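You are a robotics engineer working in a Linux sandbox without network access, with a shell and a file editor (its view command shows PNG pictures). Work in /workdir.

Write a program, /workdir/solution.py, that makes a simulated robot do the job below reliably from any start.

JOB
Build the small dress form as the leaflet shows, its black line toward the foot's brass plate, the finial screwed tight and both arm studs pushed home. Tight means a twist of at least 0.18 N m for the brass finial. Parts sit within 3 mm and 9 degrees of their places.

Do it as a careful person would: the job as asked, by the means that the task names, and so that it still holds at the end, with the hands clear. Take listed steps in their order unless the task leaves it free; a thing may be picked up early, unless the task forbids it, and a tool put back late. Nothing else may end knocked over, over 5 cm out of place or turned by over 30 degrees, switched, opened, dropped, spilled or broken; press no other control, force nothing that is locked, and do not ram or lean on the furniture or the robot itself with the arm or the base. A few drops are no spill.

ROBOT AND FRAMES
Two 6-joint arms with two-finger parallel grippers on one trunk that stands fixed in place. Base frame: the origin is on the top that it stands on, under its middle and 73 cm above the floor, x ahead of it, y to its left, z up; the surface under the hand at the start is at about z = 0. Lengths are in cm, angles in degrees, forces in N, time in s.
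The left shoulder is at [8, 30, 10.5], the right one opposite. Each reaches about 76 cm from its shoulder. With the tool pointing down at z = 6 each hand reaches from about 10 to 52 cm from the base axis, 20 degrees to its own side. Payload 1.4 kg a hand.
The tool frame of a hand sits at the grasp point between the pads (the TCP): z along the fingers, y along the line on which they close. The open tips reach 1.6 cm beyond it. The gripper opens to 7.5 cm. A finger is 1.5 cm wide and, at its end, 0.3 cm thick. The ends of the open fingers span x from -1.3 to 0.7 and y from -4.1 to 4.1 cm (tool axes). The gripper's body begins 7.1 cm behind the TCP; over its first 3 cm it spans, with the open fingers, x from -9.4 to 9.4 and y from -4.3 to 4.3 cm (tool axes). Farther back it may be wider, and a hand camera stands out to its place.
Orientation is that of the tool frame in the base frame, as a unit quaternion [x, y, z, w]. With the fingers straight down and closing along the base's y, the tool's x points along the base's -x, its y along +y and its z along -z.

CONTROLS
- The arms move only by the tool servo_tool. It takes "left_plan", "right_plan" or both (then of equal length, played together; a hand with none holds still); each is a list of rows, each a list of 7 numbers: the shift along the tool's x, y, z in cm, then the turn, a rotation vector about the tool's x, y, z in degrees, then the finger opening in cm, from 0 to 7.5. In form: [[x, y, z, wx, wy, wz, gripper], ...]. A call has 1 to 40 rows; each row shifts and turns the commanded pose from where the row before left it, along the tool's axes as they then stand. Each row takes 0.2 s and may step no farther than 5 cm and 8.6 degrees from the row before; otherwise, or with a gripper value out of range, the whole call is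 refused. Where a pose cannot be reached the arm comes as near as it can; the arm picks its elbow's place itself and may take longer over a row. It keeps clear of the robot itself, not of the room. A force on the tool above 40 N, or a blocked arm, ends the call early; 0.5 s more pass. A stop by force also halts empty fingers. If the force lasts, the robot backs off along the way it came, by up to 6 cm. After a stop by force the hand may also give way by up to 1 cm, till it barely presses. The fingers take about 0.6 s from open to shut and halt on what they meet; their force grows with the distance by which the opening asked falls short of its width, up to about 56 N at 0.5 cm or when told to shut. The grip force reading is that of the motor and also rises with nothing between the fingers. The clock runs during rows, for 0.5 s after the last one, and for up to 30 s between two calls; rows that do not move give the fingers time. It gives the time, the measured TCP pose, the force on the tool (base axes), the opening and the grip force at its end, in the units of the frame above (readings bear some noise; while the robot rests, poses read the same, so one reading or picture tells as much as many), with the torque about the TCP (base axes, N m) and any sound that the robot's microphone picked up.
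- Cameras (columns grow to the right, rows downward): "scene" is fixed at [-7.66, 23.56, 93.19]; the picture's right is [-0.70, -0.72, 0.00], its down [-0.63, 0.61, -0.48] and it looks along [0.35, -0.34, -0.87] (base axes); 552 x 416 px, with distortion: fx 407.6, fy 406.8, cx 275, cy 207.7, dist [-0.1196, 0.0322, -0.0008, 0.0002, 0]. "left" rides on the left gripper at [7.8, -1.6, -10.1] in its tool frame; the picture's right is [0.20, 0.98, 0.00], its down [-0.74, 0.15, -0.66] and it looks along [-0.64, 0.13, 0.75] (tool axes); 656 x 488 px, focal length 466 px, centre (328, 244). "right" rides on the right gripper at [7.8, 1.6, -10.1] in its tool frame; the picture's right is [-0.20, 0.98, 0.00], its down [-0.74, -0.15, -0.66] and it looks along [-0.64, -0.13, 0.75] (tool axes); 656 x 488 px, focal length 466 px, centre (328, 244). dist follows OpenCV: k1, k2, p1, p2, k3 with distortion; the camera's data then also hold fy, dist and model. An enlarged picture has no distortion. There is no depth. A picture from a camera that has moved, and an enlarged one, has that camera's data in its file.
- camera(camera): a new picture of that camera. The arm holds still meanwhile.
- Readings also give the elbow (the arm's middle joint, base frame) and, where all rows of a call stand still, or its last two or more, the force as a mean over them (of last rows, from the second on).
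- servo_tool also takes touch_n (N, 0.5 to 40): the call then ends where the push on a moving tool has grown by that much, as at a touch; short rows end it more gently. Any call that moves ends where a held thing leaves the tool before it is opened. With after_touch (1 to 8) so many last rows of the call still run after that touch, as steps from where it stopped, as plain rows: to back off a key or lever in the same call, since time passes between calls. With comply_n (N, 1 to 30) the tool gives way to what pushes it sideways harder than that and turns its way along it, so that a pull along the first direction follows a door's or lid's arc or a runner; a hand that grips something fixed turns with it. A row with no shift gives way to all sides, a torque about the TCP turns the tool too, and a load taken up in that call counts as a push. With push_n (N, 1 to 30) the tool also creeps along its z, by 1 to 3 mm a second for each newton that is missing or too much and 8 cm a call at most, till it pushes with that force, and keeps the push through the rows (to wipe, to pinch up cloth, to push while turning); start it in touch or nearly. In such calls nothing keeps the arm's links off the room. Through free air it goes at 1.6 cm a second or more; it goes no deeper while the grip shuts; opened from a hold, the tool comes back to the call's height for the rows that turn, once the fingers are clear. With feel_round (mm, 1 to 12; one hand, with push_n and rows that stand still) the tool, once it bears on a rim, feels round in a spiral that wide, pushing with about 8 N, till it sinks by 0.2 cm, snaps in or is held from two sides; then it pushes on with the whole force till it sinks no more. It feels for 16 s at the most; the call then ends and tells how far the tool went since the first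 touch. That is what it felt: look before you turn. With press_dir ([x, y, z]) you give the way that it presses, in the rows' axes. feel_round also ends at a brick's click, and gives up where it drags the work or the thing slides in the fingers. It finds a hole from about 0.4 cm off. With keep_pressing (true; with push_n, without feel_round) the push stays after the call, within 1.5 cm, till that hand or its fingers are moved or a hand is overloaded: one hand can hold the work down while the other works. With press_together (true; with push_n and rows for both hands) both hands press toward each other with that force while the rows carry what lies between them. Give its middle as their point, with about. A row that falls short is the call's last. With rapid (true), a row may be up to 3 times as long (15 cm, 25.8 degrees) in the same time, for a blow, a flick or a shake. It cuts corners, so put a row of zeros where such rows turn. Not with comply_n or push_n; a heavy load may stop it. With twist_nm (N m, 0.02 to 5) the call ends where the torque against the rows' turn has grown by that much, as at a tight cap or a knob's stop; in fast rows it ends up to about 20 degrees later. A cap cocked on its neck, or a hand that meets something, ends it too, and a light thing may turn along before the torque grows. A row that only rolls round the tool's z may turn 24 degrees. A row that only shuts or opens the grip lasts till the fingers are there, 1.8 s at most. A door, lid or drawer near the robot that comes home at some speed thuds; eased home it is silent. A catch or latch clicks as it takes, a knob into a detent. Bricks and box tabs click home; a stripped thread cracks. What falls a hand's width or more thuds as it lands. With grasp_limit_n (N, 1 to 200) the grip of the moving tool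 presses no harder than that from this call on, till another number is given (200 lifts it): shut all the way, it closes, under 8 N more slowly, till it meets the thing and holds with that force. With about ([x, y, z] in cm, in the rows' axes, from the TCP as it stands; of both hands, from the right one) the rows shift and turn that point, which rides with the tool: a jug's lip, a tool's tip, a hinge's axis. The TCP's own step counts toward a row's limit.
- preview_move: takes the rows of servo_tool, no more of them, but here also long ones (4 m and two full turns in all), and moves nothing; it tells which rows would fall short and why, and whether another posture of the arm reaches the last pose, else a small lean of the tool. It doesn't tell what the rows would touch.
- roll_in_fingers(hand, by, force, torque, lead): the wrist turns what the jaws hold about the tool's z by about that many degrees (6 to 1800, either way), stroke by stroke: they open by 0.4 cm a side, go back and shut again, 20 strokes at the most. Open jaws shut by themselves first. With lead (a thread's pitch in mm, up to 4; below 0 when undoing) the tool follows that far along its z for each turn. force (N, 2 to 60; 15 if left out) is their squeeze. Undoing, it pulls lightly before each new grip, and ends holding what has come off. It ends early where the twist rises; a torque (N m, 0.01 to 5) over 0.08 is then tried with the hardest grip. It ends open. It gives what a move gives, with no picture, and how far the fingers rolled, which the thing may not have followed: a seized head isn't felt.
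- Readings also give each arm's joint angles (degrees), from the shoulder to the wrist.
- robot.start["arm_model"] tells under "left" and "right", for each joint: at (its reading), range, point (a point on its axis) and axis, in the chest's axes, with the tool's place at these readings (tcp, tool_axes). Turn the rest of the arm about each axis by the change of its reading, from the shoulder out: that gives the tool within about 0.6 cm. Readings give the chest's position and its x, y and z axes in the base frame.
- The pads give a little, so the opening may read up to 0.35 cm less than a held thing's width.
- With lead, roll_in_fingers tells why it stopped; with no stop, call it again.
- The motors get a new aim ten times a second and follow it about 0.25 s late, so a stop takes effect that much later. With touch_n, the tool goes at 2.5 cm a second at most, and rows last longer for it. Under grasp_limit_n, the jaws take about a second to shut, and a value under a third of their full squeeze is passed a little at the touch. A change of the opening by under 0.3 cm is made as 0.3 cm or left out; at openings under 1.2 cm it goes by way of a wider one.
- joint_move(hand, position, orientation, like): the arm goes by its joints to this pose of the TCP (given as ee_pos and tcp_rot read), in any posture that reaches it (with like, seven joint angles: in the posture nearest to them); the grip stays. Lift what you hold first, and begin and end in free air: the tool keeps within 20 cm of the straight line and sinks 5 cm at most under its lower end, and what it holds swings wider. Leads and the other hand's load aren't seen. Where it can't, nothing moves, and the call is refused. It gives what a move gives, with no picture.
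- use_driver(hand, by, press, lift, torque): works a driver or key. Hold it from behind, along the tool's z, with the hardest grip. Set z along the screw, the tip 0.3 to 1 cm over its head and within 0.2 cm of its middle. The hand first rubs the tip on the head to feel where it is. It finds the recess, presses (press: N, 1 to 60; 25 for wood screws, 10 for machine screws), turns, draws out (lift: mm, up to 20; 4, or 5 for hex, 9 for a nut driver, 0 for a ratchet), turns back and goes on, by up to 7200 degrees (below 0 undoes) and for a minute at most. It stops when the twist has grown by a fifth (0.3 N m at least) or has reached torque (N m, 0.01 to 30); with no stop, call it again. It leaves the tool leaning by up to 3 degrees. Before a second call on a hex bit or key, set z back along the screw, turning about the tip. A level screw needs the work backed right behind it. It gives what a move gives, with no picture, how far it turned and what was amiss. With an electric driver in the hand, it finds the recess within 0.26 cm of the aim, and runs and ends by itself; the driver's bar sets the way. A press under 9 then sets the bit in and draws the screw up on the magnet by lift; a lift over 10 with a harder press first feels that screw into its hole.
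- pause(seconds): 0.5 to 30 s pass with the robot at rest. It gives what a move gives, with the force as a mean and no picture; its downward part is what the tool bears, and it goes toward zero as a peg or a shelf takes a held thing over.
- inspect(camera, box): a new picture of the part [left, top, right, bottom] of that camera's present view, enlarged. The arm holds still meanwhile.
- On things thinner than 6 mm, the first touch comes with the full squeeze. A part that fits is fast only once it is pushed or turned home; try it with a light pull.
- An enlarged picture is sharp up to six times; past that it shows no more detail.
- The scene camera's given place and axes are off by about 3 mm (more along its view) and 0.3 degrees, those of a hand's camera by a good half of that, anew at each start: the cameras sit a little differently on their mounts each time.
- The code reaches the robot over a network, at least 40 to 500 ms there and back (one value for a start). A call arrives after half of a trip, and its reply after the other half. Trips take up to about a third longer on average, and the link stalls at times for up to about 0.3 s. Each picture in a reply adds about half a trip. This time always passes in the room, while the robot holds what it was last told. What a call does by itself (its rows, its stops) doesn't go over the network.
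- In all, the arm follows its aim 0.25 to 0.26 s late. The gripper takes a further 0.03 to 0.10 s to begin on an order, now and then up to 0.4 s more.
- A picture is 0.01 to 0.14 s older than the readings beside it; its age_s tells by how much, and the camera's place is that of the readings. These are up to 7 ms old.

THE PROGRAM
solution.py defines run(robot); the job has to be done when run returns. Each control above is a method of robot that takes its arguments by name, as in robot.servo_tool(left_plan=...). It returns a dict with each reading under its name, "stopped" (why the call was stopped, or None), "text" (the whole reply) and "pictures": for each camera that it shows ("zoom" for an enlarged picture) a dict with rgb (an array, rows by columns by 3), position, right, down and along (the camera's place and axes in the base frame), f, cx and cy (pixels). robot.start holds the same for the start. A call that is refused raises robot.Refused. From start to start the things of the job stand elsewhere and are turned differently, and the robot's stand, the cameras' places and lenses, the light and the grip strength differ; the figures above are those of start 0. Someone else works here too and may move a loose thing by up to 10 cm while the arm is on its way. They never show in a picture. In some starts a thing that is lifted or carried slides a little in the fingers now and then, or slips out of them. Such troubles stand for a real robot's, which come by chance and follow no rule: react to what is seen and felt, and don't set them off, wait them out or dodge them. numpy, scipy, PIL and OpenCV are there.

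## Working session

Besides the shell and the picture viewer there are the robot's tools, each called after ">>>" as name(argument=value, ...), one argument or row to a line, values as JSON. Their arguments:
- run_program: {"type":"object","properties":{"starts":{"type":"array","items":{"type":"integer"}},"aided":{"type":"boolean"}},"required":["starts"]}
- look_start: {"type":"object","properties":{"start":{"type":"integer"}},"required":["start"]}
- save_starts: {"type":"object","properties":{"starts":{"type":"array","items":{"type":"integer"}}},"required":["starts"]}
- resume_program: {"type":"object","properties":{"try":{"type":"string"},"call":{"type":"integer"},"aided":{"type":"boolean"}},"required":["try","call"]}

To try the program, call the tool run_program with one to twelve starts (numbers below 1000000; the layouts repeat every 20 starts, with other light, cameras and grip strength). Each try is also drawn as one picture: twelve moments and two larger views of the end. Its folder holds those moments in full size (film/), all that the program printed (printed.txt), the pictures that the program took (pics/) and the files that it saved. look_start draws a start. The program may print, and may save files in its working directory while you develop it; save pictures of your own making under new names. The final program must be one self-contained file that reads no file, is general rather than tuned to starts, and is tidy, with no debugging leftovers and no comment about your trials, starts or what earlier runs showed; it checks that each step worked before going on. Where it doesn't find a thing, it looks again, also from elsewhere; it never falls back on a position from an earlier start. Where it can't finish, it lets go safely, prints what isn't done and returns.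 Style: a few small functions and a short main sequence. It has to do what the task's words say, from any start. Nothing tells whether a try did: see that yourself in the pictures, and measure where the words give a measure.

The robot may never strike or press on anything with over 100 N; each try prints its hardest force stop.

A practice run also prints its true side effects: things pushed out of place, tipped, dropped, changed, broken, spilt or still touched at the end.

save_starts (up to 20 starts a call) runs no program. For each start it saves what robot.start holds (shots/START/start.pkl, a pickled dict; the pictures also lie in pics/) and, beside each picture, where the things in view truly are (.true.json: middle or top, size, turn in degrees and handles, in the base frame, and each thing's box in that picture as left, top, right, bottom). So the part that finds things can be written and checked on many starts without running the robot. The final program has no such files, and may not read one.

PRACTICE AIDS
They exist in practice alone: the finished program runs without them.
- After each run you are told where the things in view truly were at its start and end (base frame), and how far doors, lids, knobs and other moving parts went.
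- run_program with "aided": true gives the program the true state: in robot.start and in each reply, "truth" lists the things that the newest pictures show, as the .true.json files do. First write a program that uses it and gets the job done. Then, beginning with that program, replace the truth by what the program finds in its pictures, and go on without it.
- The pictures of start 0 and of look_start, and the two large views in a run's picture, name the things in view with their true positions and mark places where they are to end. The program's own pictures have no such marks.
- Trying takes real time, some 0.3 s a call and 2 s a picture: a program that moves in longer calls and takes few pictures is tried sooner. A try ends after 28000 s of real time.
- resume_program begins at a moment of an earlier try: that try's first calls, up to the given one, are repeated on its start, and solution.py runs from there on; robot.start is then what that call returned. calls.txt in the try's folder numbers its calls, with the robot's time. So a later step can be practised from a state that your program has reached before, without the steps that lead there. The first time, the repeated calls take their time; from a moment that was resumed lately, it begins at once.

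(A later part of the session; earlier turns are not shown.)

View /workdir/v/a.png

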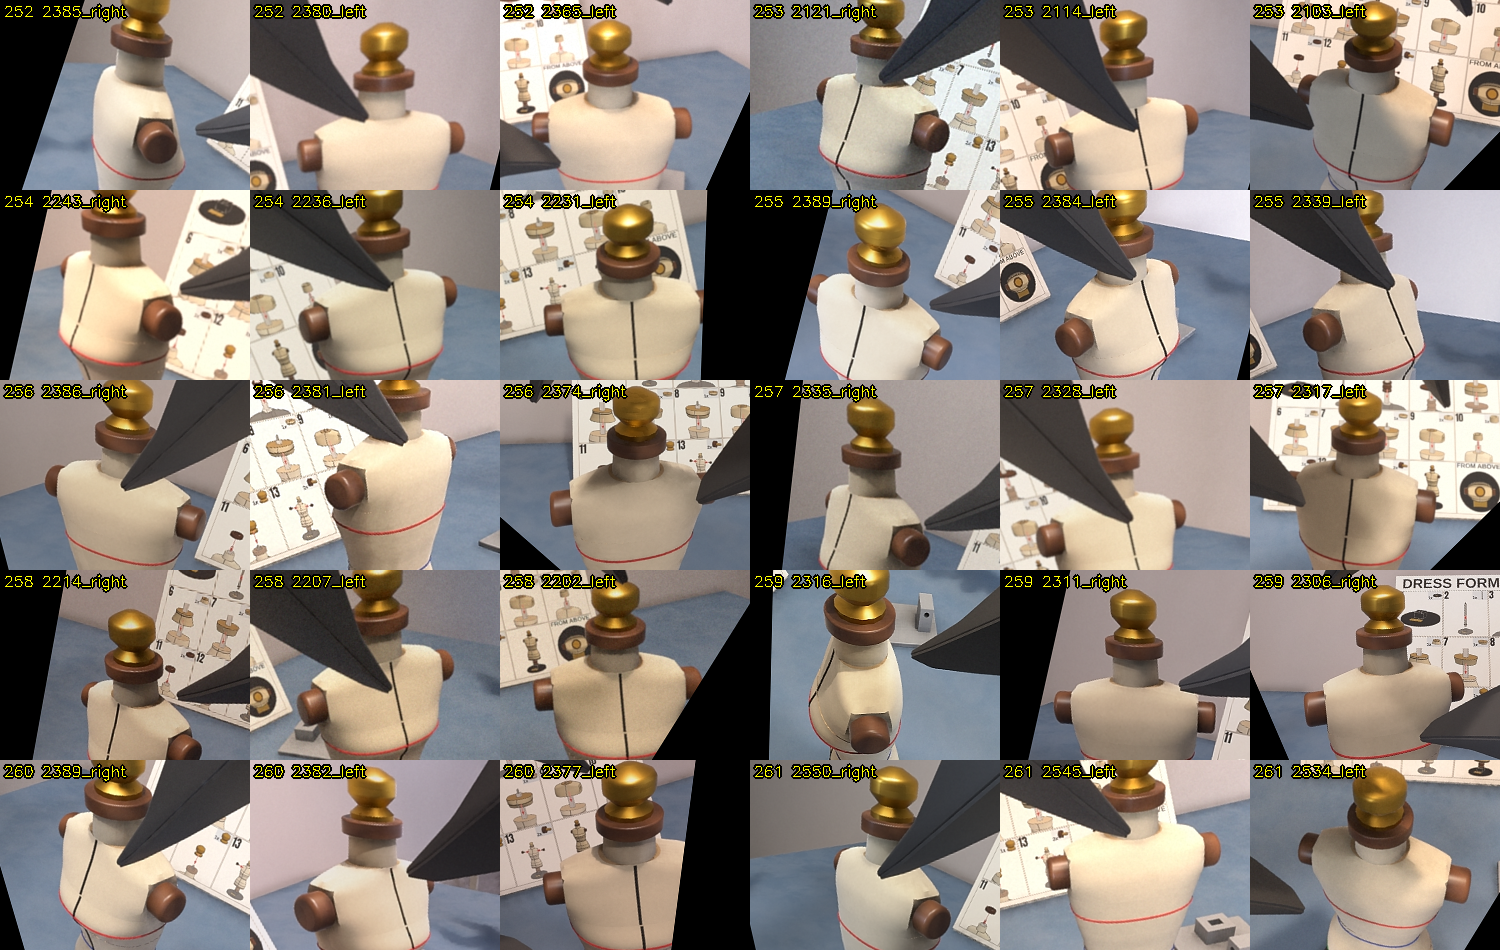

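View /workdir/runs/069_start259/film.png

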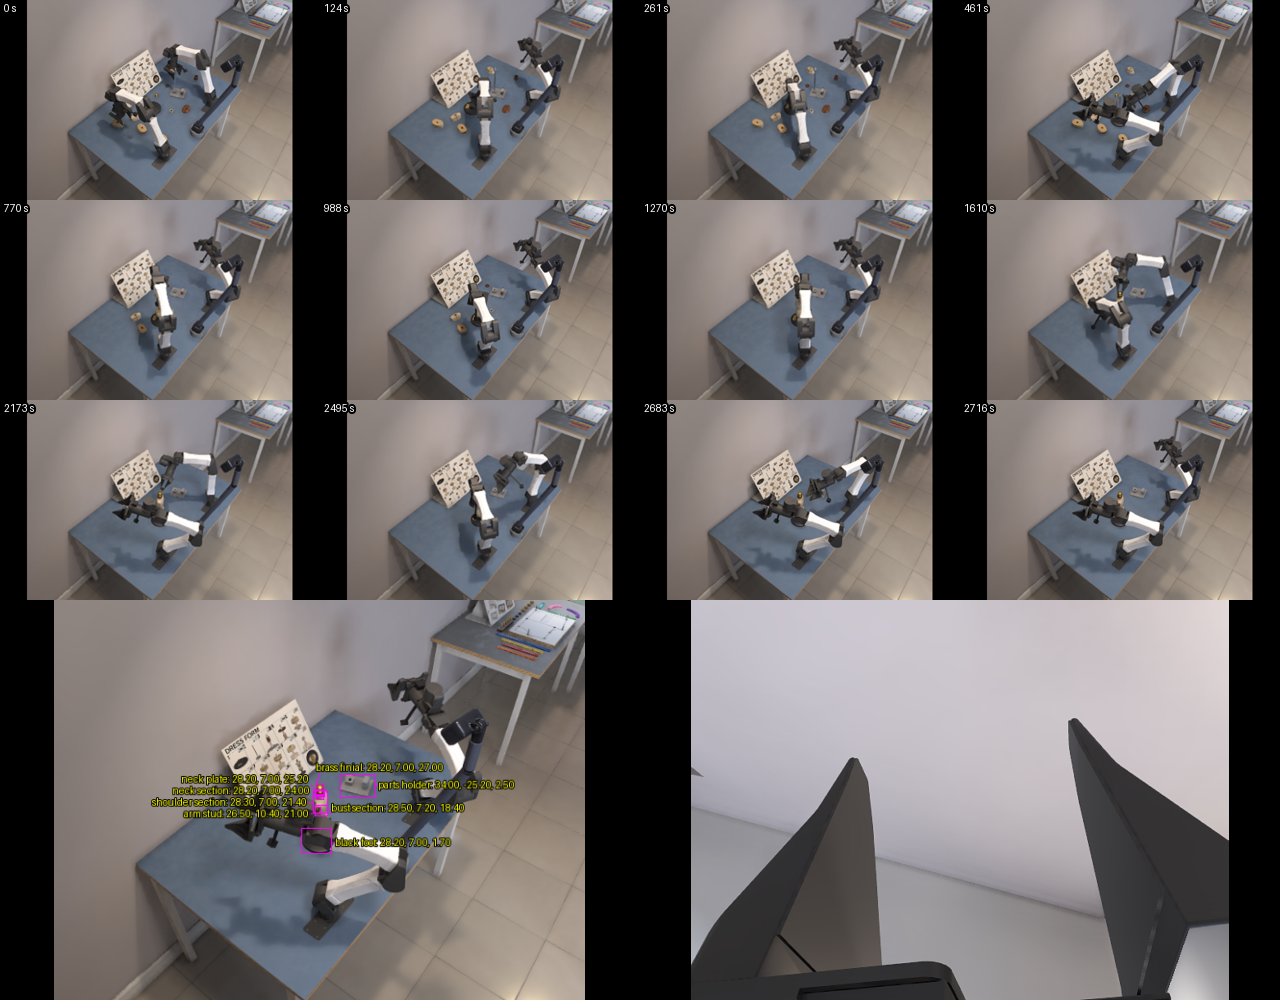

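```bash
cd /workdir && cat > /tmp/t6.py <<'E'
import glob,os,numpy as np,cv2
from PIL import Image
rows=[]
for s in (254,255,256,257,258,259,260):
    P=sorted((int(os.path.basename(f).split('_')[0]),f.split('_')[-1][:-4],f) for f in glob.glob(f'runs/069_start{s}/pics/*.png'))
    starts=[i for i,p in enumerate(P) if p[1]=='zoom' and P[i-1][1]!='zoom' and 120<p[0]<P[-1][0]-120]
    print(s,[P[i][0] for i in starts])
    for i in starts[:2]:
        before=[p for p in P[:i] if p[1] in('left','right')][-5:];ims=[]
        for n,k,f in before:
            im=cv2.resize(np.array(Image.open(f).convert('RGB'))[::-1,::-1],(240,178),interpolation=cv2.INTER_AREA)
            t=f'{s} {n} {k}';cv2.putText(im,t,(3,16),0,.5,(0,0,0),3);cv2.putText(im,t,(3,16),0,.5,(255,255,0),1);ims.append(im)
        rows.append(np.hstack(ims))
Image.fromarray(np.vstack(rows)).save('v/a.png')
E
timeout 120 python3 -u /tmp/t6.py
```

```text
254 [819]
255 [439]
256 [295, 2086]
257 [750, 792]
258 [267]
259 [331]
260 [217]
```

View /workdir/v/a.png

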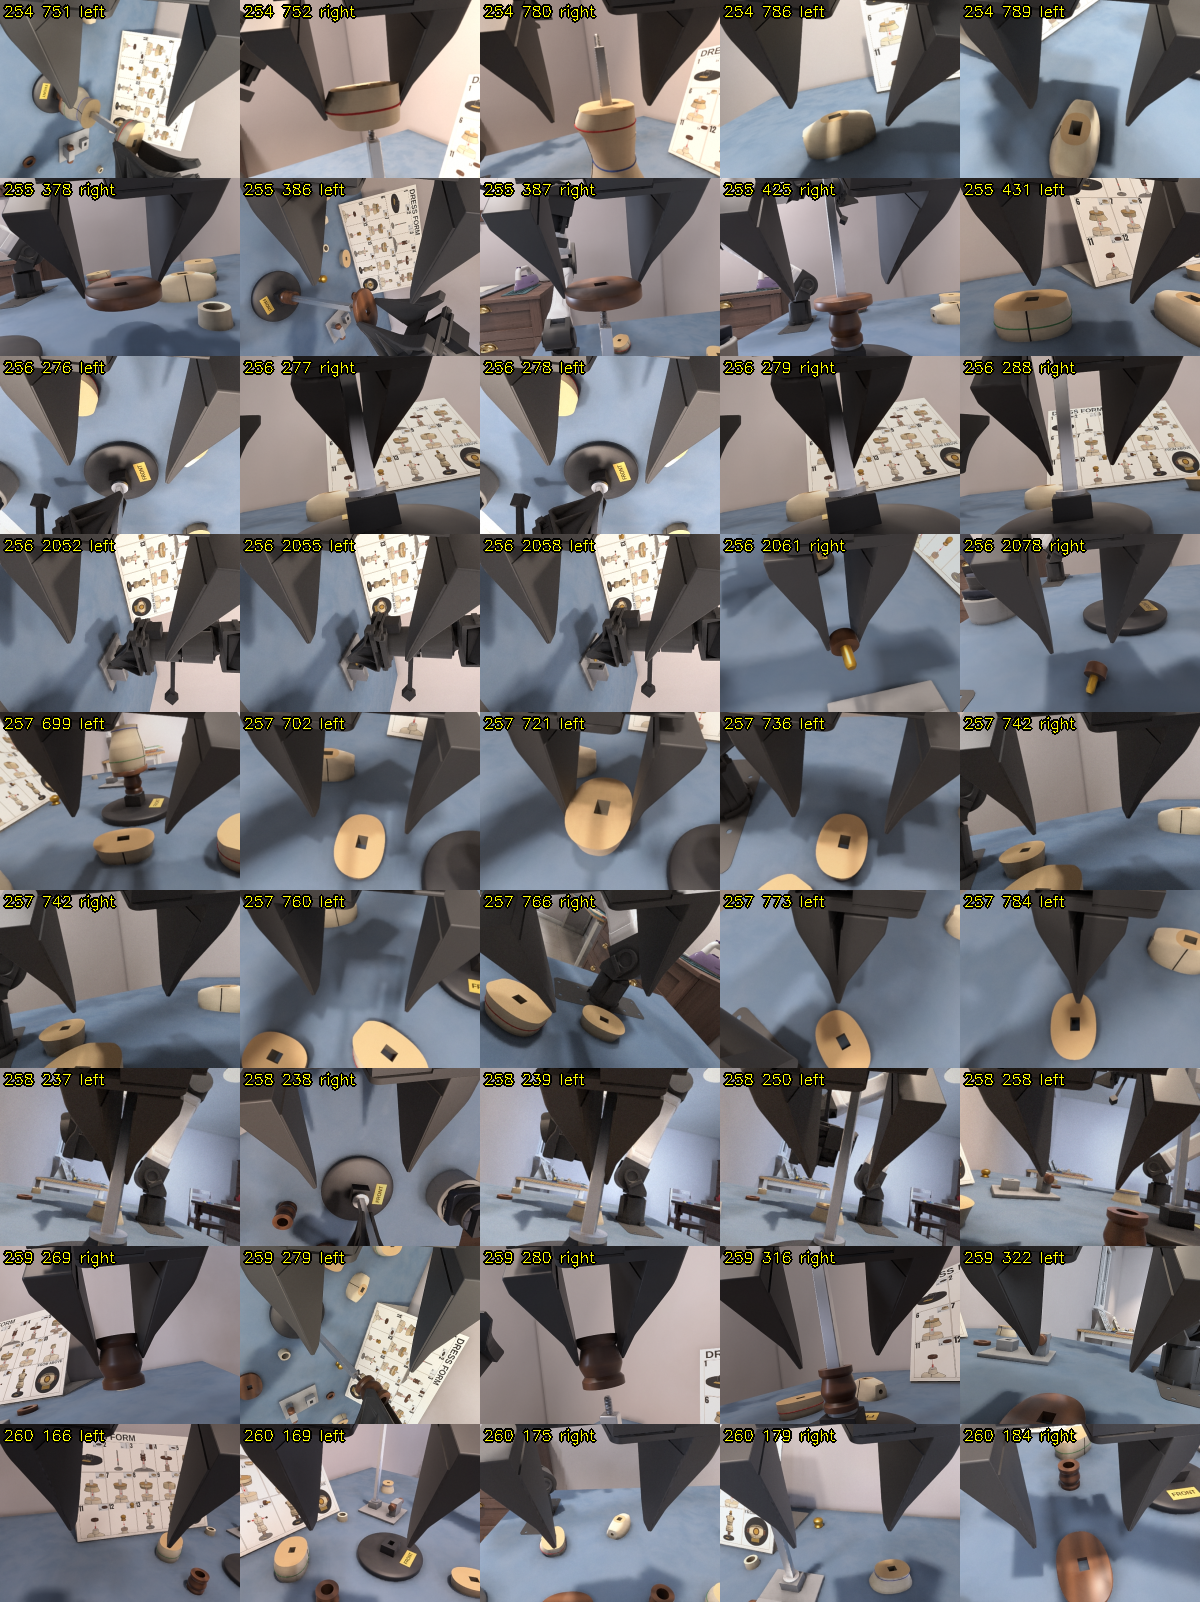

